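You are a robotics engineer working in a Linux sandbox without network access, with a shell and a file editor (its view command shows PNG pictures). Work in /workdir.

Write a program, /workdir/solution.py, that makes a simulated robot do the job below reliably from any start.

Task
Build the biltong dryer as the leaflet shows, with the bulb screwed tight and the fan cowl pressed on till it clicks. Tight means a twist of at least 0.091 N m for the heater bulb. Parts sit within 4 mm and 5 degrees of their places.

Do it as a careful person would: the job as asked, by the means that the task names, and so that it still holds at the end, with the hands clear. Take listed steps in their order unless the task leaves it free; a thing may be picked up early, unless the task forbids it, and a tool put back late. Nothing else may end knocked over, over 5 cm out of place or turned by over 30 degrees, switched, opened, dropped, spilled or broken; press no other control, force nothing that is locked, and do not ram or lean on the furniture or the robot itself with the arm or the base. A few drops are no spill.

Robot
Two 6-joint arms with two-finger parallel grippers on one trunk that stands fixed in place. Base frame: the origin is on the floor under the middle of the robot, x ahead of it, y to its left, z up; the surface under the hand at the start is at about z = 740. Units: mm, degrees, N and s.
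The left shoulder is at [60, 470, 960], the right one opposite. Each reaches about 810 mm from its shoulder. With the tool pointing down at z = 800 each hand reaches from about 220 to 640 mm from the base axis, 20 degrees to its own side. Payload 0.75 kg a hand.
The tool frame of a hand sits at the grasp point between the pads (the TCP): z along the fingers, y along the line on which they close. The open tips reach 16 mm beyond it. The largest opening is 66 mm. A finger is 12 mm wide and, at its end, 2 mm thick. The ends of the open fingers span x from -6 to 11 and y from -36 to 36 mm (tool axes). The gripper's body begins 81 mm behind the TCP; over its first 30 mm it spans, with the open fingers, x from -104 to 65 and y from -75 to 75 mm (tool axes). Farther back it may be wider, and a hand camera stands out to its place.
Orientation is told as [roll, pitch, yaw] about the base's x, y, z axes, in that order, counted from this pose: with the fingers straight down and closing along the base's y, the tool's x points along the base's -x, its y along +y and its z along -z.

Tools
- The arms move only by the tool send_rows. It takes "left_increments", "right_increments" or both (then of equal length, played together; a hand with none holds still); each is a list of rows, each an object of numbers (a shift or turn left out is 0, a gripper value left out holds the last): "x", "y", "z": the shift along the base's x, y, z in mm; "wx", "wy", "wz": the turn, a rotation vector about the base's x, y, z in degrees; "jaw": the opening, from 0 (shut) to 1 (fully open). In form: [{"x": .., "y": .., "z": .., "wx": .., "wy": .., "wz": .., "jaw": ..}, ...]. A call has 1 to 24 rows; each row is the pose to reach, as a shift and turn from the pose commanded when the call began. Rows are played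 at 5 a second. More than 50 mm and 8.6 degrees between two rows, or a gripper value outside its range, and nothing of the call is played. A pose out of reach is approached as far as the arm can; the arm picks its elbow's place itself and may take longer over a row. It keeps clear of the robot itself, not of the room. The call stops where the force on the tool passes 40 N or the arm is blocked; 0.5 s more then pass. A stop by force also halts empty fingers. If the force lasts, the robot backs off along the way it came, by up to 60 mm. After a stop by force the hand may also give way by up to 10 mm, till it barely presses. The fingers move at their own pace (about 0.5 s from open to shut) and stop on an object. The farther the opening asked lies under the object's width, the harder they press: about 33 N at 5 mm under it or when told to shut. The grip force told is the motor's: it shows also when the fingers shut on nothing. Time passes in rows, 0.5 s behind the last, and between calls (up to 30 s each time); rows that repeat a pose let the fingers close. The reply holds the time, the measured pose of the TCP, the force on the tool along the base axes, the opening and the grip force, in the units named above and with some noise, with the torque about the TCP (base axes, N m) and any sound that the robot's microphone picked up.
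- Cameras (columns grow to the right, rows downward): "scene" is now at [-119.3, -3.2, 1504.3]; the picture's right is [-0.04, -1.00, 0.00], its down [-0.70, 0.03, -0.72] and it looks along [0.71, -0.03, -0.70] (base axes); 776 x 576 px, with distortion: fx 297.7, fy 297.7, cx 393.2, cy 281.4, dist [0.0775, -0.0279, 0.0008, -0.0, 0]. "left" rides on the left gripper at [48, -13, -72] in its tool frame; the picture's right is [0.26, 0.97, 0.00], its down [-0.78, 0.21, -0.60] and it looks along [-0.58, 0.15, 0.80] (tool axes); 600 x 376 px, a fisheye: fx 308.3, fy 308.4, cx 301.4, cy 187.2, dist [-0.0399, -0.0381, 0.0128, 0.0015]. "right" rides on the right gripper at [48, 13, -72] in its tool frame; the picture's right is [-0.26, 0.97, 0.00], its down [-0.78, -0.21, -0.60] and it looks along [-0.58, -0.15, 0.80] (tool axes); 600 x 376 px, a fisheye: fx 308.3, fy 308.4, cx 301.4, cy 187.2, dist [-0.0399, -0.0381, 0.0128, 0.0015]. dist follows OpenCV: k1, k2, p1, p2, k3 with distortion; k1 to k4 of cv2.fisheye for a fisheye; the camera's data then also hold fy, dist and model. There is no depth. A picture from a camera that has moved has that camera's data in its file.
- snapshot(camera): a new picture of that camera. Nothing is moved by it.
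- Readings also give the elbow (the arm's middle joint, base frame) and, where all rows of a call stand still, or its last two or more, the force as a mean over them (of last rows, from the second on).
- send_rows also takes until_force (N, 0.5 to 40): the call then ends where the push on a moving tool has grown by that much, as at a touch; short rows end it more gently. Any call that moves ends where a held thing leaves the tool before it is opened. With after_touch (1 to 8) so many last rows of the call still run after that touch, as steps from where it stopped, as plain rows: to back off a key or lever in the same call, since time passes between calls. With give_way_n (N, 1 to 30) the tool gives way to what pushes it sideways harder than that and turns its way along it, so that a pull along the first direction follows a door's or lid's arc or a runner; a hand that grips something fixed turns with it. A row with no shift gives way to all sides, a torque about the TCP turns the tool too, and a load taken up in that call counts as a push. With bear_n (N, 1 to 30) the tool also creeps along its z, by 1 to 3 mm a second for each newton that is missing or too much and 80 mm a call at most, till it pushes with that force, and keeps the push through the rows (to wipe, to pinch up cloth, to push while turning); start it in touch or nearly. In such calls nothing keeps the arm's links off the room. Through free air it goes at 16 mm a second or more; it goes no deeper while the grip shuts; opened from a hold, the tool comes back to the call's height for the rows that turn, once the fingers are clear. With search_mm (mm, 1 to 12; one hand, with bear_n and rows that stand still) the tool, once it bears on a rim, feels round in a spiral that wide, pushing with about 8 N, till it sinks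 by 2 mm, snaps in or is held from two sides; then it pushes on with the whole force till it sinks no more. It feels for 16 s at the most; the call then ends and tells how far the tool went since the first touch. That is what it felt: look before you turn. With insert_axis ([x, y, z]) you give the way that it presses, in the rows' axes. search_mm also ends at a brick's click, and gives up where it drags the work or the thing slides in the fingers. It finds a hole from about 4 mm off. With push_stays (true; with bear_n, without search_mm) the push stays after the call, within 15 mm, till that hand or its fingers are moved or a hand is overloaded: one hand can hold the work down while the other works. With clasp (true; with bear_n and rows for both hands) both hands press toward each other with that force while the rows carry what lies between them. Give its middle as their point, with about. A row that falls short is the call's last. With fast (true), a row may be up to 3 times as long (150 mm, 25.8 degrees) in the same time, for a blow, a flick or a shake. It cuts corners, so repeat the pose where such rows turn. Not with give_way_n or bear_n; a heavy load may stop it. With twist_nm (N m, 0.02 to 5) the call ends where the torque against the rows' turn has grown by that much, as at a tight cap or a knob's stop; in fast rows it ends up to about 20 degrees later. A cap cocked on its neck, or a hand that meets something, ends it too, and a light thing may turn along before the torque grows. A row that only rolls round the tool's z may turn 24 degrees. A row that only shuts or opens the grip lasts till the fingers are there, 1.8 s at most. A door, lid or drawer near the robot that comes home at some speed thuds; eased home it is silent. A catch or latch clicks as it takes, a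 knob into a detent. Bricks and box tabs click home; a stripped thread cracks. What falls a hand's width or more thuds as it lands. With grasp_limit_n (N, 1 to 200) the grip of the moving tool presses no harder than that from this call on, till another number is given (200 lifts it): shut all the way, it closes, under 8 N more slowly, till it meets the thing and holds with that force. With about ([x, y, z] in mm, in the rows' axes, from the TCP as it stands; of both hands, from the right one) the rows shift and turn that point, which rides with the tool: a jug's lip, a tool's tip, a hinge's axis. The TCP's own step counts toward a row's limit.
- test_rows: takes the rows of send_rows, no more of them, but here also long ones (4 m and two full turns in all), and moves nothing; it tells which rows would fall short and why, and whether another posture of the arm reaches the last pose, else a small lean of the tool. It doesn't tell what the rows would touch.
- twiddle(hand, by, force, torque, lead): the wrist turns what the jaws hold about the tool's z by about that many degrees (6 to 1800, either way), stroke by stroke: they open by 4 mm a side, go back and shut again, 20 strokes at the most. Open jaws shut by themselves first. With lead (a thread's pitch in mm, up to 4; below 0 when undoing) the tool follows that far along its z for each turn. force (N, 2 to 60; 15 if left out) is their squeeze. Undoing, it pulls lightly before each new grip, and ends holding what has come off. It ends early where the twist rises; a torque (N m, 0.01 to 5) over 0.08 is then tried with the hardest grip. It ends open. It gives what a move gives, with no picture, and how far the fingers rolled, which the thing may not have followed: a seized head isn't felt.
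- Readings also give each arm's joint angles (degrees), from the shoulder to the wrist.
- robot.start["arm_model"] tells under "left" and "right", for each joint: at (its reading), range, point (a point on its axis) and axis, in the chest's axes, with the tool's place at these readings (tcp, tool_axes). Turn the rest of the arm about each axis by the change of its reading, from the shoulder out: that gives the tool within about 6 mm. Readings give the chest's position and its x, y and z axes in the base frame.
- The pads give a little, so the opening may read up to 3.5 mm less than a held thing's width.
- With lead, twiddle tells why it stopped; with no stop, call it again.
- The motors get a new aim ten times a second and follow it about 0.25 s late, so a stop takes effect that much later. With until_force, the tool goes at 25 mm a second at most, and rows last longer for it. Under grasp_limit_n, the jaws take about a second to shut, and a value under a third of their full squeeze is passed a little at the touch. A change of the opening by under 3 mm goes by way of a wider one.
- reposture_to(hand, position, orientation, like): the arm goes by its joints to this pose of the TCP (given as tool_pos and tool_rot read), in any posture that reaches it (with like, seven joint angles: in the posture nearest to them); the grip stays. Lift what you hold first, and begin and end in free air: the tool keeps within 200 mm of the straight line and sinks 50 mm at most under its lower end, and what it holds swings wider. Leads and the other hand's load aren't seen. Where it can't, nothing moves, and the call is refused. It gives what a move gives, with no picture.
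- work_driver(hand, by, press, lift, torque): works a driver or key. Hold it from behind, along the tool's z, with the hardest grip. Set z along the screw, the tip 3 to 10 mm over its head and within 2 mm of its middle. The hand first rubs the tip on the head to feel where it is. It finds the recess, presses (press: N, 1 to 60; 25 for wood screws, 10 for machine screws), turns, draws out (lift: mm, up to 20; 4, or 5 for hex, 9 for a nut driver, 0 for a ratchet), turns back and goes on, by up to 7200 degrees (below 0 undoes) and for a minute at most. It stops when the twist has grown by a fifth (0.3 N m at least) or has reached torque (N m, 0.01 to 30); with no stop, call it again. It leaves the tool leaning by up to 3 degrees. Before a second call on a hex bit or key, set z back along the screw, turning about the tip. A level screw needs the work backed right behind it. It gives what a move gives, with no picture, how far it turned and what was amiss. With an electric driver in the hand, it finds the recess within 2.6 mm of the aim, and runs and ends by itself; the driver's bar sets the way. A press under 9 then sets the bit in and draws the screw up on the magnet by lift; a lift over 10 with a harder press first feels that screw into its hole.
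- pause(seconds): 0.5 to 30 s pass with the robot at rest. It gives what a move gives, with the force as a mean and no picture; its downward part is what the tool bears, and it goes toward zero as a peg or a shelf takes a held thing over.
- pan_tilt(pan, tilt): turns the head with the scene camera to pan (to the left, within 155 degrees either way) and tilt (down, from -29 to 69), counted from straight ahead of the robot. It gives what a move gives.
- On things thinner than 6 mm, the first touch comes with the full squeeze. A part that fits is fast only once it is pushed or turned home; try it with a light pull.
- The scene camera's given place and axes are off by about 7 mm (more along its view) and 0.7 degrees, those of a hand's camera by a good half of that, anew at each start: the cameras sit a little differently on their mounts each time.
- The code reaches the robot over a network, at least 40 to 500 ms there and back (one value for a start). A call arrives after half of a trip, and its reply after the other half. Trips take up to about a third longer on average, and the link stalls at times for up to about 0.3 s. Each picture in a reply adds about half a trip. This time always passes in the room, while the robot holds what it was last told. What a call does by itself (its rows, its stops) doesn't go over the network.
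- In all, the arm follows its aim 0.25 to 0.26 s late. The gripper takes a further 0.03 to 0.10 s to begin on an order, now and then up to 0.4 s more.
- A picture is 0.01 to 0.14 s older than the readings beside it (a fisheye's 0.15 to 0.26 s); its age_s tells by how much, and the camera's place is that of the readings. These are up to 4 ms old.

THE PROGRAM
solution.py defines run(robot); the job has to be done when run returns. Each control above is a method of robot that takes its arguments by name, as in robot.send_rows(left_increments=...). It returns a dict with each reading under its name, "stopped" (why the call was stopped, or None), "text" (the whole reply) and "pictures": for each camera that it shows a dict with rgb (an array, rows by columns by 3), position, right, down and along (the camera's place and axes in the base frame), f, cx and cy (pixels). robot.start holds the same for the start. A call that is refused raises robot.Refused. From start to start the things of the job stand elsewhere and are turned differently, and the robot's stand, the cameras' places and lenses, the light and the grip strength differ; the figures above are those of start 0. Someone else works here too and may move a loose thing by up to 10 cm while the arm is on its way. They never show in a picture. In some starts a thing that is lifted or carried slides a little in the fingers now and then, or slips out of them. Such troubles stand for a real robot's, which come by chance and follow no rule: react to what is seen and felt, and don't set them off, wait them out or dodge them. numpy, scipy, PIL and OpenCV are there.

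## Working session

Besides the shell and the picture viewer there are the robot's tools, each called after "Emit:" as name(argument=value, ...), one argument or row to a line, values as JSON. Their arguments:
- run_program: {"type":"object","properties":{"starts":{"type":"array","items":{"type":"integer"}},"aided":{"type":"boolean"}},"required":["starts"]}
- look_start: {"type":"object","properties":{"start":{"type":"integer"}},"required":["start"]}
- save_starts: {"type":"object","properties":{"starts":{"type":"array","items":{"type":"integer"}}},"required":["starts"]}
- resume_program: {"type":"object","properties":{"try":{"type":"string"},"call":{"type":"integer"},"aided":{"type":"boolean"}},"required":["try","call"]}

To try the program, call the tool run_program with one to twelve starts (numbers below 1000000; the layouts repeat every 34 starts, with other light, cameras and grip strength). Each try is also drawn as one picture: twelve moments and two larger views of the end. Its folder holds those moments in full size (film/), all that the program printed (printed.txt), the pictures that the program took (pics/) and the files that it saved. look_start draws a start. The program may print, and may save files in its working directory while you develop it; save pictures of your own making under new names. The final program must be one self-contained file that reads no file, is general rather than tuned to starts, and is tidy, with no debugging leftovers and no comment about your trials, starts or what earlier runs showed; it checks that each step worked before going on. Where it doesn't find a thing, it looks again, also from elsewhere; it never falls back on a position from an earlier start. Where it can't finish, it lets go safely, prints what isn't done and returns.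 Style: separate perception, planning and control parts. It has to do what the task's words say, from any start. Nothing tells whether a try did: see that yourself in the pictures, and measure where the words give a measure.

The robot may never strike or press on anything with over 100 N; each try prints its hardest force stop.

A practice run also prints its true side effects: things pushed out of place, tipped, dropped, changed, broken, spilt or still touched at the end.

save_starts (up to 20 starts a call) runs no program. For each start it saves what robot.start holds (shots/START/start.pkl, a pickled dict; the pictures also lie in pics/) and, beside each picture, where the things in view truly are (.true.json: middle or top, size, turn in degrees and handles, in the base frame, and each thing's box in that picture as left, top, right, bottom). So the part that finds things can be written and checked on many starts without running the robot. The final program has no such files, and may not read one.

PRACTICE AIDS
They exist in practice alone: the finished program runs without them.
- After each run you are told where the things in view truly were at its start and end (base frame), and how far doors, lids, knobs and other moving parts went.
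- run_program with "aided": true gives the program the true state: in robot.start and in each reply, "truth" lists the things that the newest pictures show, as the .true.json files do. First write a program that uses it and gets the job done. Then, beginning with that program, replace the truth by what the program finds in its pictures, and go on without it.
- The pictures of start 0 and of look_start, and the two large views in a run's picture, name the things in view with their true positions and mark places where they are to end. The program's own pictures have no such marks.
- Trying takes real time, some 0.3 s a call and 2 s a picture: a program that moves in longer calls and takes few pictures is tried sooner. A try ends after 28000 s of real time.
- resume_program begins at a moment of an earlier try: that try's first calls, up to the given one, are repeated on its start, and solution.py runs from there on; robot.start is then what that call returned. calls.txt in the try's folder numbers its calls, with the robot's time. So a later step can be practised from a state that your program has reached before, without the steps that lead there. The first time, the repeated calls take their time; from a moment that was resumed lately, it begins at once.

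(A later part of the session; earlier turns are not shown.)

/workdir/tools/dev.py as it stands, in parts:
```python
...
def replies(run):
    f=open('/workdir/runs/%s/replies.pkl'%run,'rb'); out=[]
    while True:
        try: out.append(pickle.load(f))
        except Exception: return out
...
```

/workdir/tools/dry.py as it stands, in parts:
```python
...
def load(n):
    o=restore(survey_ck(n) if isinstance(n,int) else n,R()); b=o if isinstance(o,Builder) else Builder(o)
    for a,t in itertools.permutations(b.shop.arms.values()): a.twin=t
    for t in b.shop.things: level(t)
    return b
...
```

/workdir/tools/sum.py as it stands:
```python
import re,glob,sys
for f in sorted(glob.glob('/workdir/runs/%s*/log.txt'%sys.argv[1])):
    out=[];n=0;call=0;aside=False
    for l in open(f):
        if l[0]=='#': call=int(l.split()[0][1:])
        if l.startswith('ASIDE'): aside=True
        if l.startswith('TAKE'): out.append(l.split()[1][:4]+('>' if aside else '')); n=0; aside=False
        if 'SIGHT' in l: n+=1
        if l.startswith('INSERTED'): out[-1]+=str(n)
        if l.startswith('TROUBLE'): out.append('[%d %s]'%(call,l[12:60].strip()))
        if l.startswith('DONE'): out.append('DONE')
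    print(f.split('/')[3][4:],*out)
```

Emit:
run_program(
  starts=[46,50,54,36,47,48,49,51,52,53,55,56],
  aided=true,
)

```text
start 46: the program ran to its end; ended at 1972 s after 865 calls; force stops 0; side effects: none; picture: runs/042_start46/film.png
truly, at the start (base frame, mm): dryer base middle [484.0, -27.0, 765.0], turned -93.0 degrees; corner post middle [575.0, -238.0, 845.0], turned -92.0 degrees; corner post middle [573.0, -298.0, 845.0], turned -92.0 degrees; corner post middle [570.0, -357.0, 845.0], turned -92.0 degrees; corner post middle [568.0, -417.0, 845.0], turned -92.0 degrees; notched pane middle [622.0, 230.0, 837.0], turned -64.0 degrees; mesh panel middle [550.0, 195.0, 837.0], turned -64.0 degrees; notched pane middle [658.0, 247.0, 837.0], turned -64.0 degrees; mesh panel middle [586.0, 212.0, 837.0], turned -64.0 degrees; hanging rod middle [608.0, -80.0, 745.0], turned 77.0 degrees; hanging rod middle [691.0, -145.0, 745.0], turned -67.0 degrees; hanging rod middle [339.0, -141.0, 745.0], turned 100.0 degrees; bulb shield middle [486.0, -500.0, 773.0], turned -172.0 degrees; drip dish middle [323.0, -39.0, 749.0], turned -128.0 degrees; drip dish middle [337.0, -322.0, 749.0], turned 6.0 degrees; dryer lid middle [363.0, 247.0, 754.0], turned -90.0 degrees
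truly, at the end (base frame, mm): dryer base middle [383.0, 46.0, 765.0], turned -95.0 degrees; corner post middle [430.0, -49.0, 843.0], turned -5.0 degrees; corner post middle [321.0, -40.0, 843.0], turned -5.0 degrees; corner post middle [336.0, 140.0, 843.0], turned -95.0 degrees; notched pane middle [328.0, 51.0, 855.0], turned -95.0 degrees; mesh panel middle [390.0, 135.0, 855.0], turned -5.0 degrees; mesh panel middle [375.0, -44.0, 855.0], turned -5.0 degrees; hanging rod middle [729.0, -147.0, 745.0], turned -76.0 degrees; bulb shield middle [383.0, 46.0, 805.0], turned -148.0 degrees; drip dish middle [387.0, 100.0, 777.0], turned -95.0 degrees; drip dish middle [379.0, -9.0, 777.0], turned 85.0 degrees; dryer lid middle [382.0, 47.0, 944.0], turned -95.0 degrees; dryer fan middle [381.0, 47.0, 959.0], turned -5.0 degrees; fan cowl middle [382.0, 47.0, 962.0], turned -5.0 degrees; rod rest middle [455.0, -252.0, 753.0], turned -90.0 degrees; post stand middle [571.0, -328.0, 757.0], turned -92.0 degrees
Trouble: the cowl isn't where it was
Trouble: the fingers missed the rod
Trouble: the rod can't be taken anywhere
Trouble: the rod can't be taken anywhere
Trouble: the rod can't be taken anywhere
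Trouble: the rod can't be taken anywhere
Trouble: the rod can't be taken anywhere
Trouble: the rod can't be taken anywhere
GAVEUP Trouble("the rod can't be taken anywhere")
undone ['1 x rod']

start 50: the program ran to its end; ended at 1906 s after 852 calls; force stops 0; side effects: none; picture: runs/042_start50/film.png
truly, at the start (base frame, mm): dryer base middle [429.0, 213.0, 765.0], turned -97.0 degrees; corner post middle [535.0, 0.0, 845.0], turned -90.0 degrees; corner post middle [535.0, -60.0, 845.0], turned -90.0 degrees; corner post middle [535.0, -120.0, 845.0], turned -90.0 degrees; corner post middle [535.0, -180.0, 845.0], turned -90.0 degrees; notched pane middle [607.0, 498.0, 837.0], turned -81.0 degrees; mesh panel middle [528.0, 485.0, 837.0], turned -81.0 degrees; notched pane middle [646.0, 504.0, 837.0], turned -81.0 degrees; mesh panel middle [567.0, 491.0, 837.0], turned -81.0 degrees; hanging rod middle [593.0, 233.0, 745.0], turned -38.0 degrees; hanging rod middle [609.0, -216.0, 745.0], turned -84.0 degrees; hanging rod middle [601.0, -50.0, 745.0], turned -94.0 degrees; bulb shield middle [463.0, -346.0, 773.0], turned 99.0 degrees; drip dish middle [254.0, 88.0, 749.0], turned -15.0 degrees; drip dish middle [293.0, -57.0, 749.0], turned 163.0 degrees; dryer lid middle [344.0, 525.0, 754.0], turned -89.0 degrees
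truly, at the end (base frame, mm): dryer base middle [406.0, 191.0, 765.0], turned -96.0 degrees; corner post middle [361.0, 286.0, 843.0], turned -96.0 degrees; corner post middle [342.0, 108.0, 843.0], turned -6.0 degrees; corner post middle [451.0, 96.0, 843.0], turned -96.0 degrees; mesh panel middle [398.0, 102.0, 855.0], turned 174.0 degrees; notched pane middle [352.0, 197.0, 855.0], turned -96.0 degrees; mesh panel middle [418.0, 281.0, 855.0], turned 174.0 degrees; bulb shield middle [407.0, 191.0, 805.0], turned 111.0 degrees; drip dish middle [413.0, 245.0, 777.0], turned 84.0 degrees; drip dish middle [401.0, 137.0, 777.0], turned -96.0 degrees; dryer lid middle [407.0, 191.0, 943.0], turned -96.0 degrees; dryer fan middle [408.0, 191.0, 958.0], turned 173.0 degrees; fan cowl middle [407.0, 191.0, 962.0], turned -6.0 degrees
Trouble: the fingers missed the notched pane
Trouble: the rod isn't where it was
undone []

start 54: the program ran to its end; ended at 1869 s after 879 calls; force stops 0; side effects: none; picture: runs/042_start54/film.png
truly, at the start (base frame, mm): dryer base middle [366.0, 109.0, 765.0], turned -174.0 degrees; corner post middle [549.0, -117.0, 845.0], turned -89.0 degrees; corner post middle [551.0, -177.0, 845.0], turned -89.0 degrees; corner post middle [552.0, -237.0, 845.0], turned -89.0 degrees; corner post middle [553.0, -297.0, 845.0], turned -89.0 degrees; notched pane middle [532.0, 366.0, 837.0], turned -72.0 degrees; mesh panel middle [456.0, 342.0, 837.0], turned -72.0 degrees; notched pane middle [570.0, 379.0, 837.0], turned -72.0 degrees; mesh panel middle [494.0, 354.0, 837.0], turned -72.0 degrees; hanging rod middle [477.0, -228.0, 745.0], turned 78.0 degrees; hanging rod middle [260.0, -209.0, 763.0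], turned -46.0 degrees; hanging rod middle [622.0, 39.0, 745.0], turned -179.0 degrees; bulb shield middle [364.0, -320.0, 773.0], turned -72.0 degrees; drip dish middle [261.0, -101.0, 749.0], turned 34.0 degrees; drip dish middle [263.0, -232.0, 749.0], turned 12.0 degrees; dryer lid middle [304.0, 376.0, 754.0], turned -90.0 degrees
truly, at the end (base frame, mm): dryer base middle [365.0, 65.0, 765.0], turned 177.0 degrees; corner post middle [451.0, 5.0, 843.0], turned -93.0 degrees; corner post middle [278.0, 125.0, 843.0], turned -3.0 degrees; corner post middle [272.0, 16.0, 843.0], turned -3.0 degrees; corner post middle [457.0, 115.0, 843.0], turned -93.0 degrees; notched pane middle [361.0, 11.0, 855.0], turned 177.0 degrees; mesh panel middle [275.0, 71.0, 855.0], turned -93.0 degrees; notched pane middle [368.0, 120.0, 855.0], turned -3.0 degrees; mesh panel middle [454.0, 61.0, 855.0], turned -93.0 degrees; bulb shield middle [364.0, 64.0, 805.0], turned -76.0 degrees; drip dish middle [418.0, 61.0, 777.0], turned -3.0 degrees; drip dish middle [311.0, 68.0, 777.0], turned 177.0 degrees; dryer lid middle [365.0, 67.0, 944.0], turned 177.0 degrees; dryer fan middle [364.0, 68.0, 959.0], turned -3.0 degrees; fan cowl middle [365.0, 67.0, 962.0], turned -93.0 degrees; panel stand middle [519.0, 363.0, 762.0], turned -73.0 degrees
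Trouble: the fingers missed the rod
undone []

start 36: the program ran to its end; ended at 2389 s after 1048 calls; force stops 0; side effects: none; picture: runs/042_start36/film.png
truly, at the start (base frame, mm): dryer base middle [654.0, 190.0, 765.0], turned 101.0 degrees; corner post middle [535.0, -50.0, 845.0], turned -90.0 degrees; corner post middle [535.0, -110.0, 845.0], turned -90.0 degrees; corner post middle [535.0, -170.0, 845.0], turned -90.0 degrees; corner post middle [535.0, -230.0, 845.0], turned -90.0 degrees; notched pane middle [595.0, 452.0, 837.0], turned -94.0 degrees; mesh panel middle [515.0, 457.0, 837.0], turned -94.0 degrees; notched pane middle [635.0, 449.0, 837.0], turned -94.0 degrees; mesh panel middle [555.0, 454.0, 837.0], turned -94.0 degrees; hanging rod middle [243.0, 59.0, 745.0], turned 113.0 degrees; hanging rod middle [455.0, -326.0, 745.0], turned 179.0 degrees; hanging rod middle [272.0, 185.0, 745.0], turned 46.0 degrees; bulb shield middle [636.0, -185.0, 773.0], turned -109.0 degrees; drip dish middle [273.0, 119.0, 749.0], turned 141.0 degrees; drip dish middle [362.0, -316.0, 749.0], turned -158.0 degrees; dryer lid middle [343.0, 470.0, 754.0], turned -89.0 degrees
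truly, at the end (base frame, mm): dryer base middle [359.0, 120.0, 765.0], turned 179.0 degrees; corner post middle [447.0, 63.0, 843.0], turned -92.0 degrees; corner post middle [270.0, 177.0, 843.0], turned -2.0 degrees; corner post middle [268.0, 67.0, 843.0], turned -1.0 degrees; corner post middle [450.0, 173.0, 843.0], turned -92.0 degrees; notched pane middle [358.0, 65.0, 855.0], turned 179.0 degrees; mesh panel middle [449.0, 118.0, 855.0], turned -92.0 degrees; notched pane middle [361.0, 175.0, 855.0], turned 179.0 degrees; mesh panel middle [269.0, 122.0, 855.0], turned -92.0 degrees; bulb shield middle [360.0, 121.0, 805.0], turned -94.0 degrees; drip dish middle [413.0, 120.0, 777.0], turned 178.0 degrees; drip dish middle [304.0, 122.0, 777.0], turned 179.0 degrees; dryer lid middle [360.0, 120.0, 944.0], turned 178.0 degrees; dryer fan middle [361.0, 121.0, 959.0], turned -2.0 degrees; fan cowl middle [360.0, 120.0, 962.0], turned -92.0 degrees; panel stand middle [590.0, 453.0, 762.0], turned -94.0 degrees
Trouble: the base slipped out of the fingers
Trouble: the base slipped out of the fingers
undone []

start 47: the program ran to its end; ended at 1970 s after 908 calls; force stops 0; side effects: none; picture: runs/042_start47/film.png
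truly, at the start (base frame, mm): dryer base middle [578.0, 194.0, 765.0], turned 158.0 degrees; corner post middle [521.0, -70.0, 845.0], turned -88.0 degrees; corner post middle [523.0, -130.0, 845.0], turned -88.0 degrees; corner post middle [524.0, -190.0, 845.0], turned -88.0 degrees; corner post middle [526.0, -250.0, 845.0], turned -88.0 degrees; notched pane middle [546.0, 452.0, 837.0], turned -76.0 degrees; mesh panel middle [468.0, 433.0, 837.0], turned -76.0 degrees; notched pane middle [585.0, 462.0, 837.0], turned -76.0 degrees; mesh panel middle [507.0, 442.0, 837.0], turned -76.0 degrees; hanging rod middle [350.0, 105.0, 745.0], turned 104.0 degrees; hanging rod middle [609.0, -10.0, 745.0], turned 100.0 degrees; hanging rod middle [280.0, -82.0, 745.0], turned 158.0 degrees; bulb shield middle [409.0, -237.0, 773.0], turned 121.0 degrees; drip dish middle [275.0, 104.0, 749.0], turned 98.0 degrees; drip dish middle [273.0, -141.0, 749.0], turned -2.0 degrees; dryer lid middle [324.0, 435.0, 754.0], turned -83.0 degrees
truly, at the end (base frame, mm): dryer base middle [397.0, 101.0, 765.0], turned -175.0 degrees; corner post middle [481.0, 164.0, 843.0], turned -84.0 degrees; corner post middle [313.0, 37.0, 843.0], turned -84.0 degrees; corner post middle [302.0, 147.0, 843.0], turned -85.0 degrees; notched pane middle [402.0, 46.0, 855.0], turned -175.0 degrees; mesh panel middle [307.0, 92.0, 855.0], turned -84.0 degrees; notched pane middle [391.0, 155.0, 855.0], turned 5.0 degrees; mesh panel middle [487.0, 109.0, 855.0], turned -84.0 degrees; bulb shield middle [398.0, 102.0, 805.0], turned -173.0 degrees; drip dish middle [451.0, 105.0, 777.0], turned -174.0 degrees; drip dish middle [343.0, 97.0, 777.0], turned 6.0 degrees; dryer lid middle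 [397.0, 101.0, 943.0], turned -175.0 degrees; dryer fan middle [397.0, 100.0, 958.0], turned -174.0 degrees; fan cowl middle [397.0, 101.0, 962.0], turned 6.0 degrees; panel stand middle [527.0, 447.0, 762.0], turned -76.0 degrees
Trouble: the dish isn't where it was
Trouble: the fingers missed the rod
Trouble: the fingers missed the rod
undone []

start 48: the program ran to its end; ended at 1792 s after 783 calls; force stops 0; side effects: none; picture: runs/042_start48/film.png
truly, at the start (base frame, mm): dryer base middle [429.0, -22.0, 765.0], turned -96.0 degrees; corner post middle [535.0, -200.0, 845.0], turned -90.0 degrees; corner post middle [535.0, -260.0, 845.0], turned -90.0 degrees; corner post middle [535.0, -320.0, 845.0], turned -90.0 degrees; corner post middle [535.0, -380.0, 845.0], turned -90.0 degrees; notched pane middle [640.0, 277.0, 837.0], turned -67.0 degrees; mesh panel middle [566.0, 246.0, 837.0], turned -67.0 degrees; notched pane middle [677.0, 292.0, 837.0], turned -67.0 degrees; mesh panel middle [603.0, 261.0, 837.0], turned -67.0 degrees; hanging rod middle [609.0, -92.0, 745.0], turned 172.0 degrees; hanging rod middle [295.0, -290.0, 745.0], turned 129.0 degrees; hanging rod middle [247.0, -460.0, 745.0], turned 84.0 degrees; bulb shield middle [626.0, -210.0, 773.0], turned 96.0 degrees; drip dish middle [259.0, -125.0, 749.0], turned 13.0 degrees; drip dish middle [436.0, -454.0, 749.0], turned 174.0 degrees; dryer lid middle [340.0, 330.0, 754.0], turned -68.0 degrees
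truly, at the end (base frame, mm): dryer base middle [373.0, 55.0, 765.0], turned -95.0 degrees; corner post middle [311.0, -30.0, 843.0], turned -95.0 degrees; corner post middle [420.0, -39.0, 843.0], turned -95.0 degrees; corner post middle [325.0, 150.0, 843.0], turned -95.0 degrees; notched pane middle [318.0, 61.0, 855.0], turned -95.0 degrees; mesh panel middle [381.0, 145.0, 855.0], turned -5.0 degrees; mesh panel middle [366.0, -34.0, 855.0], turned -5.0 degrees; bulb shield middle [372.0, 55.0, 805.0], turned 108.0 degrees; drip dish middle [377.0, 109.0, 777.0], turned 85.0 degrees; drip dish middle [367.0, 0.0, 777.0], turned -95.0 degrees; dryer lid middle [373.0, 56.0, 943.0], turned -95.0 degrees; dryer fan middle [373.0, 57.0, 958.0], turned 84.0 degrees; fan cowl middle [373.0, 56.0, 962.0], turned -95.0 degrees; rod rest middle [410.0, -247.0, 753.0], turned -95.0 degrees; post stand middle [535.0, -290.0, 757.0], turned -90.0 degrees
Trouble: the post doesn't sit in its place
undone []

start 49: the program ran to its end; ended at 1863 s after 809 calls; force stops 0; side effects: none; picture: runs/042_start49/film.png
truly, at the start (base frame, mm): dryer base middle [430.0, 125.0, 765.0], turned -85.0 degrees; corner post middle [593.0, -119.0, 845.0], turned -103.0 degrees; corner post middle [580.0, -178.0, 845.0], turned -103.0 degrees; corner post middle [567.0, -236.0, 845.0], turned -103.0 degrees; corner post middle [553.0, -295.0, 845.0], turned -103.0 degrees; notched pane middle [584.0, 356.0, 837.0], turned -126.0 degrees; mesh panel middle [519.0, 403.0, 837.0], turned -126.0 degrees; notched pane middle [617.0, 333.0, 837.0], turned -126.0 degrees; mesh panel middle [552.0, 380.0, 837.0], turned -126.0 degrees; hanging rod middle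 [378.0, -400.0, 745.0], turned 166.0 degrees; hanging rod middle [255.0, -40.0, 763.0], turned -148.0 degrees; hanging rod middle [578.0, 2.0, 745.0], turned -126.0 degrees; bulb shield middle [411.0, -297.0, 773.0], turned -94.0 degrees; drip dish middle [242.0, -63.0, 749.0], turned -2.0 degrees; drip dish middle [337.0, -442.0, 749.0], turned -66.0 degrees; dryer lid middle [366.0, 384.0, 754.0], turned -90.0 degrees
truly, at the end (base frame, mm): dryer base middle [352.0, 78.0, 765.0], turned -1.0 degrees; corner post middle [261.0, 25.0, 843.0], turned -91.0 degrees; corner post middle [263.0, 135.0, 843.0], turned -91.0 degrees; corner post middle [441.0, 21.0, 843.0], turned -91.0 degrees; corner post middle [443.0, 131.0, 843.0], turned -91.0 degrees; notched pane middle [352.0, 133.0, 855.0], turned 179.0 degrees; mesh panel middle [441.0, 78.0, 855.0], turned -91.0 degrees; notched pane middle [351.0, 24.0, 855.0], turned 179.0 degrees; mesh panel middle [262.0, 80.0, 855.0], turned 89.0 degrees; bulb shield middle [351.0, 79.0, 805.0], turned -96.0 degrees; drip dish middle [407.0, 76.0, 777.0], turned -1.0 degrees; drip dish middle [297.0, 80.0, 777.0], turned 179.0 degrees; dryer lid middle [352.0, 79.0, 944.0], turned 179.0 degrees; dryer fan middle [352.0, 80.0, 959.0], turned 179.0 degrees; fan cowl middle [352.0, 79.0, 962.0], turned -1.0 degrees; panel stand middle [568.0, 368.0, 762.0], turned -126.0 degrees
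Trouble: the fingers missed the rod
undone []

start 51: the program ran to its end; ended at 2444 s after 1065 calls; force stops 0; side effects: none; picture: runs/042_start51/film.png
truly, at the start (base frame, mm): dryer base middle [366.0, 118.0, 765.0], turned 85.0 degrees; corner post middle [543.0, -68.0, 845.0], turned -92.0 degrees; corner post middle [541.0, -128.0, 845.0], turned -92.0 degrees; corner post middle [539.0, -188.0, 845.0], turned -92.0 degrees; corner post middle [537.0, -248.0, 845.0], turned -92.0 degrees; notched pane middle [486.0, 472.0, 837.0], turned -103.0 degrees; mesh panel middle [409.0, 491.0, 837.0], turned -103.0 degrees; notched pane middle [525.0, 463.0, 837.0], turned -103.0 degrees; mesh panel middle [448.0, 482.0, 837.0], turned -103.0 degrees; hanging rod middle [412.0, -312.0, 745.0], turned -9.0 degrees; hanging rod middle [281.0, -249.0, 745.0], turned 98.0 degrees; hanging rod middle [608.0, 161.0, 745.0], turned -158.0 degrees; bulb shield middle [517.0, 49.0, 773.0], turned -107.0 degrees; drip dish middle [210.0, -78.0, 749.0], turned 21.0 degrees; drip dish middle [260.0, -386.0, 749.0], turned -149.0 degrees; dryer lid middle [266.0, 424.0, 754.0], turned -89.0 degrees
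truly, at the end (base frame, mm): dryer base middle [361.0, 121.0, 765.0], turned 88.0 degrees; corner post middle [303.0, 33.0, 843.0], turned -92.0 degrees; corner post middle [413.0, 29.0, 843.0], turned -92.0 degrees; corner post middle [309.0, 214.0, 843.0], turned -92.0 degrees; mesh panel middle [366.0, 211.0, 855.0], turned 177.0 degrees; notched pane middle [306.0, 122.0, 855.0], turned -92.0 degrees; mesh panel middle [359.0, 31.0, 855.0], turned 178.0 degrees; bulb shield middle [361.0, 120.0, 805.0], turned -139.0 degrees; drip dish middle [362.0, 175.0, 777.0], turned 88.0 degrees; drip dish middle [359.0, 68.0, 777.0], turned 88.0 degrees; dryer lid middle [362.0, 121.0, 944.0], turned 88.0 degrees; dryer fan middle [363.0, 120.0, 959.0], turned 88.0 degrees; fan cowl middle [362.0, 121.0, 962.0], turned 88.0 degrees; panel stand middle [467.0, 477.0, 762.0], turned -103.0 degrees
Trouble: the right arm doesn't reach
Trouble: the post doesn't go in
Trouble: the rod doesn't sit in its place
undone []

start 52: the program ran to its end; ended at 2359 s after 1066 calls; force stops 0; side effects: none; picture: runs/042_start52/film.png
truly, at the start (base frame, mm): dryer base middle [676.0, 203.0, 765.0], turned 166.0 degrees; corner post middle [585.0, -50.0, 845.0], turned -90.0 degrees; corner post middle [585.0, -110.0, 845.0], turned -90.0 degrees; corner post middle [585.0, -170.0, 845.0], turned -90.0 degrees; corner post middle [585.0, -230.0, 845.0], turned -90.0 degrees; notched pane middle [625.0, 476.0, 837.0], turned -82.0 degrees; mesh panel middle [546.0, 466.0, 837.0], turned -82.0 degrees; notched pane middle [665.0, 481.0, 837.0], turned -82.0 degrees; mesh panel middle [586.0, 471.0, 837.0], turned -82.0 degrees; hanging rod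 middle [366.0, -11.0, 756.0], turned 81.0 degrees; hanging rod middle [298.0, -284.0, 745.0], turned -101.0 degrees; hanging rod middle [588.0, 31.0, 745.0], turned 166.0 degrees; bulb shield middle [483.0, -260.0, 773.0], turned 72.0 degrees; drip dish middle [354.0, 76.0, 749.0], turned 109.0 degrees; drip dish middle [347.0, -88.0, 749.0], turned -3.0 degrees; dryer lid middle [408.0, 438.0, 754.0], turned -90.0 degrees
truly, at the end (base frame, mm): dryer base middle [378.0, 93.0, 765.0], turned -177.0 degrees; corner post middle [465.0, 152.0, 843.0], turned -87.0 degrees; corner post middle [470.0, 42.0, 843.0], turned -87.0 degrees; corner post middle [285.0, 143.0, 843.0], turned 3.0 degrees; corner post middle [291.0, 33.0, 843.0], turned 3.0 degrees; notched pane middle [381.0, 38.0, 855.0], turned -177.0 degrees; mesh panel middle [288.0, 89.0, 855.0], turned -87.0 degrees; notched pane middle [375.0, 148.0, 855.0], turned -177.0 degrees; mesh panel middle [468.0, 98.0, 855.0], turned -87.0 degrees; bulb shield middle [378.0, 94.0, 805.0], turned 135.0 degrees; drip dish middle [432.0, 95.0, 777.0], turned -177.0 degrees; drip dish middle [324.0, 90.0, 777.0], turned 3.0 degrees; dryer lid middle [378.0, 94.0, 943.0], turned -177.0 degrees; dryer fan middle [377.0, 94.0, 958.0], turned 3.0 degrees; fan cowl middle [378.0, 94.0, 962.0], turned 93.0 degrees
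Trouble: the notched pane isn't where it was
Trouble: the lid doesn't go in
undone []

start 53: the program ran to its end; ended at 1951 s after 790 calls; force stops 0; side effects: none; picture: runs/042_start53/film.png
truly, at the start (base frame, mm): dryer base middle [506.0, 179.0, 765.0], turned 93.0 degrees; corner post middle [573.0, -12.0, 845.0], turned -96.0 degrees; corner post middle [567.0, -72.0, 845.0], turned -96.0 degrees; corner post middle [560.0, -132.0, 845.0], turned -96.0 degrees; corner post middle [553.0, -191.0, 845.0], turned -96.0 degrees; notched pane middle [563.0, 413.0, 837.0], turned -113.0 degrees; mesh panel middle [489.0, 444.0, 837.0], turned -113.0 degrees; notched pane middle [599.0, 397.0, 837.0], turned -113.0 degrees; mesh panel middle [526.0, 428.0, 837.0], turned -113.0 degrees; hanging rod middle [238.0, -296.0, 745.0], turned 84.0 degrees; hanging rod middle [322.0, -79.0, 745.0], turned -96.0 degrees; hanging rod middle [294.0, 212.0, 745.0], turned 139.0 degrees; bulb shield middle [371.0, -254.0, 773.0], turned -37.0 degrees; drip dish middle [265.0, -138.0, 749.0], turned 177.0 degrees; drip dish middle [352.0, -365.0, 749.0], turned 38.0 degrees; dryer lid middle [341.0, 446.0, 754.0], turned -92.0 degrees
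truly, at the end (base frame, mm): dryer base middle [334.0, 118.0, 765.0], turned 93.0 degrees; corner post middle [394.0, 31.0, 843.0], turned -87.0 degrees; corner post middle [284.0, 25.0, 843.0], turned -87.0 degrees; corner post middle [274.0, 205.0, 843.0], turned -87.0 degrees; notched pane middle [279.0, 116.0, 855.0], turned -87.0 degrees; mesh panel middle [329.0, 208.0, 855.0], turned -177.0 degrees; mesh panel middle [339.0, 28.0, 855.0], turned -177.0 degrees; bulb shield middle [335.0, 118.0, 805.0], turned -50.0 degrees; drip dish middle [331.0, 172.0, 777.0], turned 94.0 degrees; drip dish middle [337.0, 65.0, 777.0], turned 93.0 degrees; dryer lid middle [335.0, 118.0, 944.0], turned -87.0 degrees; dryer fan middle [335.0, 119.0, 959.0], turned -87.0 degrees; fan cowl middle [335.0, 118.0, 962.0], turned 3.0 degrees; panel stand middle [552.0, 416.0, 762.0], turned -113.0 degrees
Trouble: the base isn't where it was
Trouble: the post slipped out of the fingers
undone []

start 55: the program ran to its end; ended at 1895 s after 858 calls; force stops 0; side effects: none; picture: runs/042_start55/film.png
truly, at the start (base frame, mm): dryer base middle [407.0, 203.0, 765.0], turned 180.0 degrees; corner post middle [528.0, -44.0, 845.0], turned -89.0 degrees; corner post middle [529.0, -104.0, 845.0], turned -89.0 degrees; corner post middle [530.0, -164.0, 845.0], turned -89.0 degrees; corner post middle [531.0, -224.0, 845.0], turned -89.0 degrees; notched pane middle [547.0, 447.0, 837.0], turned -60.0 degrees; mesh panel middle [478.0, 407.0, 837.0], turned -60.0 degrees; notched pane middle [581.0, 467.0, 837.0], turned -60.0 degrees; mesh panel middle [512.0, 427.0, 837.0], turned -60.0 degrees; hanging rod middle [588.0, 42.0, 745.0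], turned 160.0 degrees; hanging rod middle [381.0, -337.0, 745.0], turned 15.0 degrees; hanging rod middle [514.0, -318.0, 745.0], turned 139.0 degrees; bulb shield middle [637.0, -245.0, 773.0], turned 35.0 degrees; drip dish middle [442.0, 51.0, 749.0], turned -99.0 degrees; drip dish middle [293.0, 45.0, 749.0], turned 107.0 degrees; dryer lid middle [315.0, 418.0, 754.0], turned -92.0 degrees
truly, at the end (base frame, mm): dryer base middle [371.0, 178.0, 765.0], turned -176.0 degrees; corner post middle [464.0, 129.0, 843.0], turned -86.0 degrees; corner post middle [456.0, 239.0, 843.0], turned -86.0 degrees; corner post middle [277.0, 226.0, 843.0], turned -86.0 degrees; corner post middle [285.0, 116.0, 843.0], turned -86.0 degrees; notched pane middle [367.0, 232.0, 855.0], turned -176.0 degrees; mesh panel middle [281.0, 171.0, 855.0], turned -86.0 degrees; notched pane middle [376.0, 122.0, 855.0], turned 4.0 degrees; mesh panel middle [460.0, 184.0, 855.0], turned -86.0 degrees; bulb shield middle [369.0, 178.0, 805.0], turned 68.0 degrees; drip dish middle [318.0, 173.0, 777.0], turned -176.0 degrees; drip dish middle [424.0, 181.0, 777.0], turned -176.0 degrees; dryer lid middle [372.0, 176.0, 943.0], turned -176.0 degrees; dryer fan middle [373.0, 175.0, 958.0], turned -86.0 degrees; fan cowl middle [372.0, 176.0, 962.0], turned 4.0 degrees; panel stand middle [530.0, 437.0, 762.0], turned -60.0 degrees
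Trouble: the rod slipped out of the fingers
Trouble: the rod slipped out of the fingers
Trouble: the rod slipped out of the fingers
undone []

start 56: the program ran to its end; ended at 1824 s after 807 calls; force stops 0; side effects: none; picture: runs/042_start56/film.png
truly, at the start (base frame, mm): dryer base middle [440.0, 113.0, 765.0], turned -93.0 degrees; corner post middle [519.0, -76.0, 845.0], turned -86.0 degrees; corner post middle [523.0, -136.0, 845.0], turned -86.0 degrees; corner post middle [527.0, -196.0, 845.0], turned -86.0 degrees; corner post middle [530.0, -255.0, 845.0], turned -86.0 degrees; notched pane middle [531.0, 398.0, 837.0], turned -81.0 degrees; mesh panel middle [452.0, 385.0, 837.0], turned -81.0 degrees; notched pane middle [571.0, 404.0, 837.0], turned -81.0 degrees; mesh panel middle [492.0, 392.0, 837.0], turned -81.0 degrees; hanging rod middle [307.0, -94.0, 752.0], turned -160.0 degrees; hanging rod middle [516.0, -381.0, 745.0], turned -44.0 degrees; hanging rod middle [565.0, 51.0, 745.0], turned -106.0 degrees; bulb shield middle [285.0, -314.0, 773.0], turned 120.0 degrees; drip dish middle [286.0, 10.0, 749.0], turned -180.0 degrees; drip dish middle [267.0, -166.0, 749.0], turned -1.0 degrees; dryer lid middle [301.0, 417.0, 754.0], turned -89.0 degrees
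truly, at the end (base frame, mm): dryer base middle [392.0, 118.0, 765.0], turned -91.0 degrees; corner post middle [335.0, 29.0, 843.0], turned -1.0 degrees; corner post middle [445.0, 27.0, 843.0], turned -91.0 degrees; corner post middle [338.0, 209.0, 843.0], turned -91.0 degrees; notched pane middle [337.0, 119.0, 855.0], turned -91.0 degrees; mesh panel middle [389.0, 28.0, 855.0], turned 178.0 degrees; mesh panel middle [393.0, 208.0, 855.0], turned 179.0 degrees; bulb shield middle [392.0, 119.0, 805.0], turned 117.0 degrees; drip dish middle [394.0, 171.0, 777.0], turned -91.0 degrees; drip dish middle [390.0, 64.0, 777.0], turned -91.0 degrees; dryer lid middle [393.0, 116.0, 943.0], turned -91.0 degrees; dryer fan middle [394.0, 117.0, 958.0], turned 89.0 degrees; fan cowl middle [393.0, 116.0, 962.0], turned 89.0 degrees; panel stand middle [511.0, 395.0, 762.0], turned -81.0 degrees
Trouble: the fingers missed the rod
Trouble: the fan doesn't sit in its place
undone []
```

```bash
cd /workdir; python tools/sum.py 042; cat > tools/final.py <<'E'
# last true places of the parts relative to the base (aided runs)
import sys,pickle,glob,numpy as np
for d in sorted(glob.glob('/workdir/runs/%s*'%sys.argv[1])):
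    f=open(d+'/replies.pkl','rb'); n=-1; last={}
    while True:
        try: name,kw,rep=pickle.load(f)
        except Exception: break
        n+=1
        if name!='snapshot': continue
        T=rep.get('truth') or []; b=[t for t in T if t['name']=='dryer base']
        if not b: continue
        b=b[0]; a=np.radians(b['yaw']%180); R=np.array([[np.cos(a),np.sin(a)],[-np.sin(a),np.cos(a)]])
        for t in T:
            p=R@(np.array(t['centre'][:2])-b['centre'][:2])
            if abs(p).max()<100 and ('hanging' in t['name'] or t['name'].endswith('bulb')) and t['centre'][2]<945: last[t['name'][-4:],round(p[0]/50)]=(n,p.round().astype(int).tolist(),int(t['centre'][2]),int((t['yaw']-b['yaw'])%180),t['tilt'])
    print(d[-7:],n,*['%s@%d%s z%d y%d t%d'%(k[0],*v) for k,v in sorted(last.items())])
E
python tools/final.py 042
```

```text
start36 cowl> dish> rod> base [104 base slipped out of the fingers] base [127 base slipped out of the fingers] rod> base base base base base base base base base base base bulb2 dish6 dish3 post> shie4 post3 post3 post3 post3 mesh3 mesh3 notc3 notc3 rod3 rod3 rod3 lid [942 dryer isn't where it was] [954 dryer isn't where it was]3 fan3 cowl3 DONE
start46 lid> cowl> [64 cowl isn't where it was] cowl> dish> base base base base post> bulb2 dish6 dish3 shie2 post3 post3 post3 post3 mesh3 mesh3 notc3 notc4 rod3 rod3 rod> [743 fingers missed the rod] [757 rod can't be taken anywhere] [757 rod can't be taken anywhere] [757 rod can't be taken anywhere] [757 rod can't be taken anywhere] [757 rod can't be taken anywhere] [757 rod can't be taken anywhere] [757 rod can't be taken anywhere] lid>3 fan3 cowl3 DONE
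start47 dish> rod> base base bulb2 dish3 dish [276 dish isn't where it was] dish3 shie2 rod> [362 fingers missed the rod] rod> [383 fingers missed the rod] rod> post3 post3 post8 post3 mesh3 mesh3 notc3 notc3 rod3 rod3 rod3 lid3 fan3 cowl3 DONE
start48 cowl> base bulb2 dish3 dish3 shie2 post3 post3 post3 post3 [440 post doesn't sit in its place] mesh3 mesh3 notc3 notc4 rod3 rod3 rod3 lid3 fan3 cowl3 DONE
start49 cowl> rod> base base base base bulb2 dish3 dish3 shie2 post3 post3 post3 post3 mesh3 mesh3 notc3 notc3 rod [612 fingers missed the rod] rod3 rod3 rod3 lid3 fan3 cowl3 DONE
start50 base bulb2 dish3 dish3 shie [262 shield can't be made out in the hand]3 post3 post3 post3 post3 mesh3 mesh3 notc3 notc [509 fingers missed the notched pane] notc3 rod [562 rod isn't where it was] rod3 rod> rod3 post rod> rod3 lid3 fan> fan3 cowl3 DONE
start51 bulb2 dish3 dish6 shie2 post [317 right arm doesn't reach] [336 post doesn't go in] [338 right arm doesn't reach] [338 right arm doesn't reach] post [431 post doesn't go in] [508 post doesn't go in] [574 post doesn't go in] post5 post3 post3 post3 mesh3 mesh3 notc3 notc3 rod3 rod3 rod3 [920 rod doesn't sit in its place] rod3 lid3 fan [1008 left arm finds no free way] [1008 left arm finds no free way]4 cowl3 DONE
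start52 cowl> dish> rod> base base bulb2 dish3 dish3 shie2 rod> post3 post3 post3 post> post8 mesh3 mesh3 notc3 notc [620 notched pane isn't where it was] notc3 rod3 rod3 rod3 lid [766 dryer isn't where it was] [780 dryer isn't where it was] [808 dryer isn't where it was] [832 dryer isn't where it was] [870 dryer isn't where it was] [871 lid doesn't go in] lid [912 dryer isn't where it was] [937 dryer isn't where it was] [944 dryer isn't where it was]8 fan3 cowl3 DONE
start53 cowl> rod> base [79 base isn't where it was] base bulb2 dish3 dish3 shie2 post3 post3 post [393 post slipped out of the fingers] post3 post3 mesh3 mesh3 notc3 notc4 rod3 rod3 rod3 lid3 fan3 cowl3 DONE
start54 base base base bulb2 dish6 rod> dish [343 dish doesn't go in]12 shie2 post3 post3 post3 post3 mesh3 mesh3 notc3 notc3 rod3 rod3 rod [730 fingers missed the rod] rod3 lid3 fan3 cowl3 DONE
start55 base post> post> bulb2 dish3 dish3 shie [293 shield can't be made out in the hand]3 cowl> rod> post3 post3 post3 post3 mesh3 mesh3 notc3 notc3 rod3 rod [629 rod slipped out of the fingers] rod3 rod [680 rod slipped out of the fingers] rod [701 rod slipped out of the fingers] rod3 lid3 fan3 cowl3 DONE
start56 dish> base bulb2 dish3 dish3 shie2 post3 post3 post3 post3 mesh3 mesh3 notc3 notc8 rod [573 fingers missed the rod] rod3 rod3 rod3 lid3 fan8 [757 fan doesn't sit in its place] cowl3 DONE
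start36 1048  rod@1001[-50, -3] z931 y89 t9  rod@1014[0, -4] z931 y89 t27  rod@1001[49, -3] z931 y89 t9
start46 865  rod@862[-49, -1] z931 y90 t9  rod@862[50, 0] z931 y90 t27
start47 908  rod@903[-50, -3] z931 y90 t9  rod@903[-1, -3] z931 y90 t9  rod@903[50, -1] z931 y90 t9
start48 783  rod@780[-48, -3] z931 y90 t153  rod@780[1, -3] z931 y90 t27  rod@780[51, -3] z931 y90 t9
start49 809  rod@806[-49, 1] z931 y90 t27  rod@806[0, 1] z931 y90 t9  rod@806[50, 1] z931 y90 t9
start50 852  rod@846[-50, 1] z931 y90 t9  rod@846[1, 0] z931 y90 t9  rod@846[50, 1] z931 y90 t171
start51 1065  rod@1062[-51, -1] z931 y90 t9  rod@1062[-1, -1] z931 y90 t9  rod@1062[48, -1] z931 y90 t9
start52 1066  rod@962[-50, 0] z931 y90 t9  rod@1012[1, -1] z931 y90 t27  rod@1005[51, -3] z931 y90 t9
start53 790  rod@783[-49, 3] z931 y90 t9  rod@783[2, 0] z931 y90 t9  rod@783[51, 0] z931 y90 t9
start54 879  rod@876[-50, 0] z931 y90 t27  rod@876[0, -3] z931 y90 t117  rod@876[50, 0] z931 y90 t9
start55 858  rod@855[-49, 1] z931 y91 t153  rod@855[0, -1] z931 y90 t27  rod@855[50, 1] z931 y91 t27
start56 807  rod@757[-50, -1] z931 y90 t9  rod@757[1, -2] z931 y90 t27  rod@757[50, 0] z931 y90 t81
```

View /workdir/runs/042_start50/film.png

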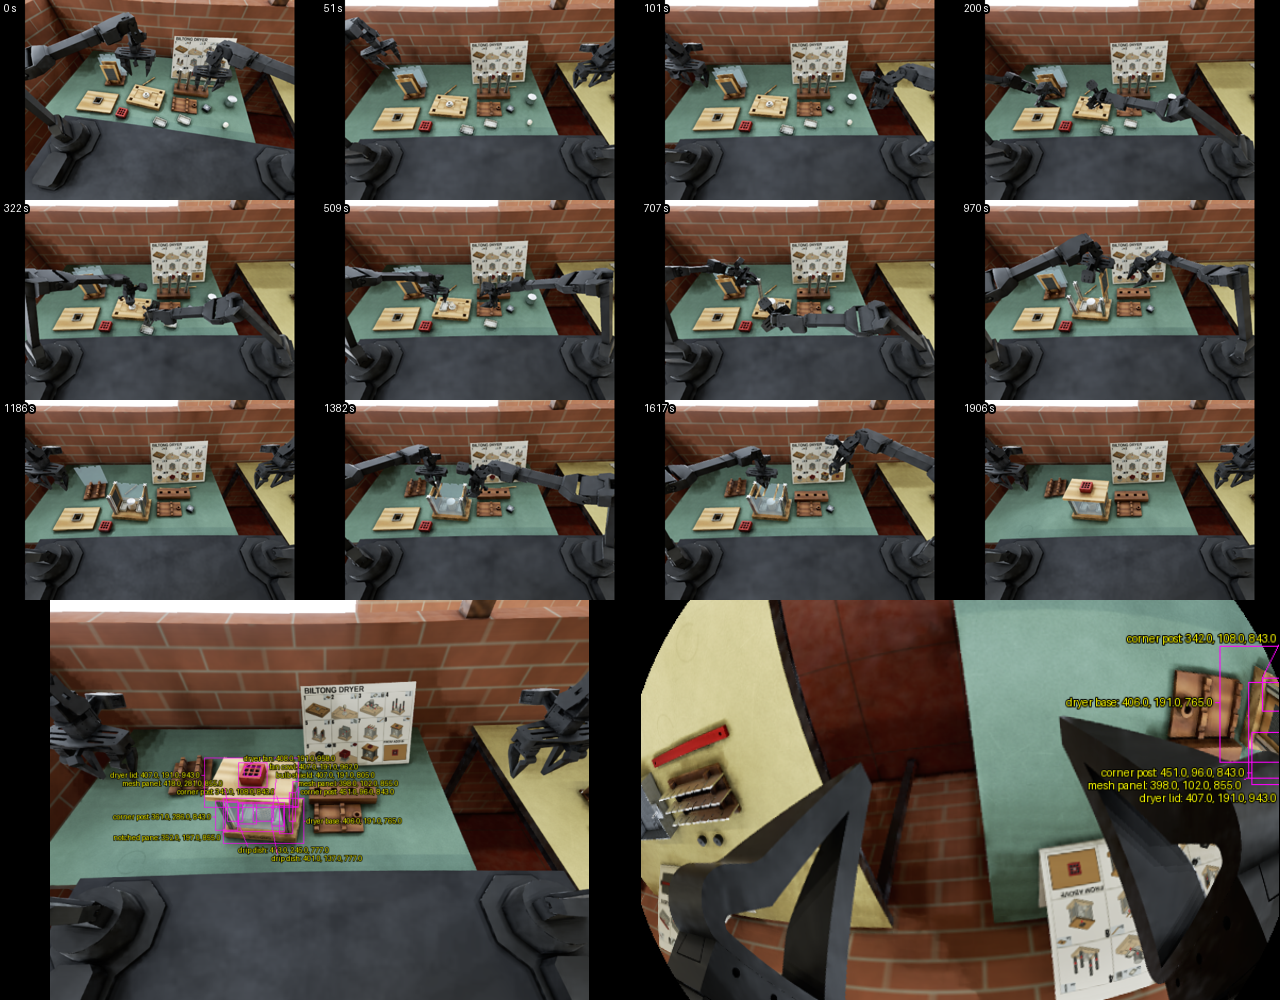

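```bash
cd /workdir; cat > tools/rods.py <<'E'
import sys,pickle,glob,re,numpy as np
for d in sorted(glob.glob('/workdir/runs/%s*'%sys.argv[1])):
    f=open(d+'/replies.pkl','rb'); n=-1; H={}
    c=0; lid=[]
    for l in open(d+'/log.txt'):
        if l[0]=='#': c=int(l.split()[0][1:])
        if l.startswith('TAKE lid'): lid=c
    while True:
        try: name,kw,rep=pickle.load(f)
        except Exception: break
        n+=1
        if name!='snapshot': continue
        T=rep.get('truth') or []; b=[t for t in T if t['name']=='dryer base']
        if not b: continue
        b=b[0]; a=np.radians((b['yaw']+30)%180-30); R=np.array([[np.cos(a),np.sin(a)],[-np.sin(a),np.cos(a)]])
        for t in T:
            p=R@(np.array(t['centre'][:2])-b['centre'][:2])
            if abs(p).max()<100 and 'hanging' in t['name'] and 925<t['centre'][2]<934:
                h=H.setdefault(round(p[0]/50),[])
                if not h or abs(h[-1][1]-p[1])>.7: h.append((n,p[1]))
    print(d[-7:],'lid@',lid,' | '.join(' '.join('%d:%.0f'%x for x in h) for h in H.values()))
E
python tools/rods.py 042; grep -h "CHECK rod" runs/042*/log.txt | awk '{printf "%s %s; ", $3,$4}' | tr -d '['; echo; grep -h "CHECK lid" runs/042*/log.txt
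```

```text
start36 lid@ 928 864:-2 870:-0 890:1 920:2 927:3 | 890:3 920:4 | 920:2 994:3
start46 lid@ 757 688:1 696:-1 718:-2 719:-1 | 718:-1 727:1 794:0
start47 lid@ 788 724:-3 732:-2 753:-3 759:-2 779:-3 787:-2 833:-3 834:-2 866:-3 | 753:-1 759:-0 859:1 866:-0 897:-1 | 779:-2 859:-1 866:-2 897:-3
start48 lid@ 660 597:-1 712:-3 740:-4 748:-2 779:-3 | 624:-3 625:-2 712:-3 740:-5 748:-3 | 653:0 659:-1 712:-2 718:-3 740:-4 748:-2 779:-3
start49 lid@ 704 641:0 647:-1 669:-3 676:-1 697:0 698:-1 768:0 775:-1 | 669:-2 676:-0 741:-1 768:1 775:-1 | 697:0 768:1 775:-1
start50 lid@ 720 591:-2 598:0 713:-1 719:0 805:-3 813:1 | 637:-0 713:-1 719:-0 805:-3 813:1 | 713:-1 805:-4 813:0
start51 lid@ 957 860:-1 911:-2 919:-1 943:-2 993:-1 1018:-2 1021:-4 1029:-1 | 886:-1 911:-2 919:-1 1021:-4 1029:-1 1056:0 1061:-1 | 911:-2 919:-5 949:1 956:-1 993:0 1018:-1 1021:-3 1029:-0 1061:-1
start52 lid@ 884 687:-3 694:-1 715:-2 721:-1 742:0 748:-1 807:-2 982:-3 1011:-1 | 715:-2 742:-1 810:-2 895:-3 914:-2 939:-3 | 742:2 743:1 810:-0
start53 lid@ 681 624:-0 650:-2 656:-1 715:-0 | 650:-1 674:-2 675:-1 715:0 | 674:1 715:3 748:2 773:3
start54 lid@ 769 684:2 691:0 762:-1 768:0 807:1 813:0 834:2 841:0 | 714:0 721:2 762:1 768:2 807:3 813:2 834:4 841:2 870:3 | 762:-1 807:1 813:-0 834:1 841:-0
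start55 lid@ 748 612:-1 620:-0 663:1 747:1 814:-0 821:1 | 663:1 670:2 738:3 747:2 789:1 814:0 821:1 | 738:0 789:-1 814:-2 821:-1
start56 lid@ 670 604:-1 630:-2 636:-1 663:-2 669:-1 733:-2 739:-1 742:-2 756:-1 | 630:1 663:-0 669:1 706:-0 739:1 742:-0 | 663:-2 749:-3 756:-2
-0. 0.8;  0.5;  1.; -1.1 -0.8;  0.8; -360.1 112.5; -127.5 -171.6; -125.6 -174.6; -1.1 0.6;  0.4; -1.3 0.1; -1.5 0.3; -1.5 0.8; -1.6 0.6;  587.3; -1.1 -0.1; -0.1 0.4; -0.4 -0.4; -154. -75.;  1.; -0.2 -0.1; -0.4 -0.3; -1.3 0.7; -0.7 0.2; -4.6 -0.2; -4. 0.6; -1. 0.5; -0.5 0.2; -0.2 -0.;  0.5;  0.9;  0.8; -1.1 0.7; -0.2 -0.5;  1.8;  -9.5; -0.5 -0.4;  0.3; -459.3 21.5;  2.3; -489. -78.1; -496.3 -68.3;  0.9;  77.7; -1. 0.6;  0.5; -1.5 -0.3; 
CHECK lid [-0.5 -0.6  0.5  0.1  0.1 -0.2]
CHECK lid [-0.5  0.3 -0.3 -0.1 -0.1 -0.1]
CHECK lid [-0.4 -0.1  0.   0.2 -0.  -0.2]
CHECK lid [-0.9 -0.8  0.3 -0.  -0.2 -0.2]
CHECK lid [ 0.4 -0.2 -0.4 -0.  -0.1  0.3]
CHECK lid [-0.8  0.2 -0.1 -0.5 -0.3 -0.3]
CHECK lid [0.6 0.2 0.8 0.1 0.1 0.2]
CHECK lid [-1.4 -0.3  0.3  0.1 -0.1  0.1]
CHECK lid [ 0.4  0.3 -0.8  0.2  0.4  0.1]
CHECK lid [ 0.1 -0.   0.3  0.   0.1 -0.3]
CHECK lid [-0.2 -1.5  0.5  0.2 -0.2 -0.3]
CHECK lid [-0.  -0.4 -0.1  0.3 -0.   0.1]
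```

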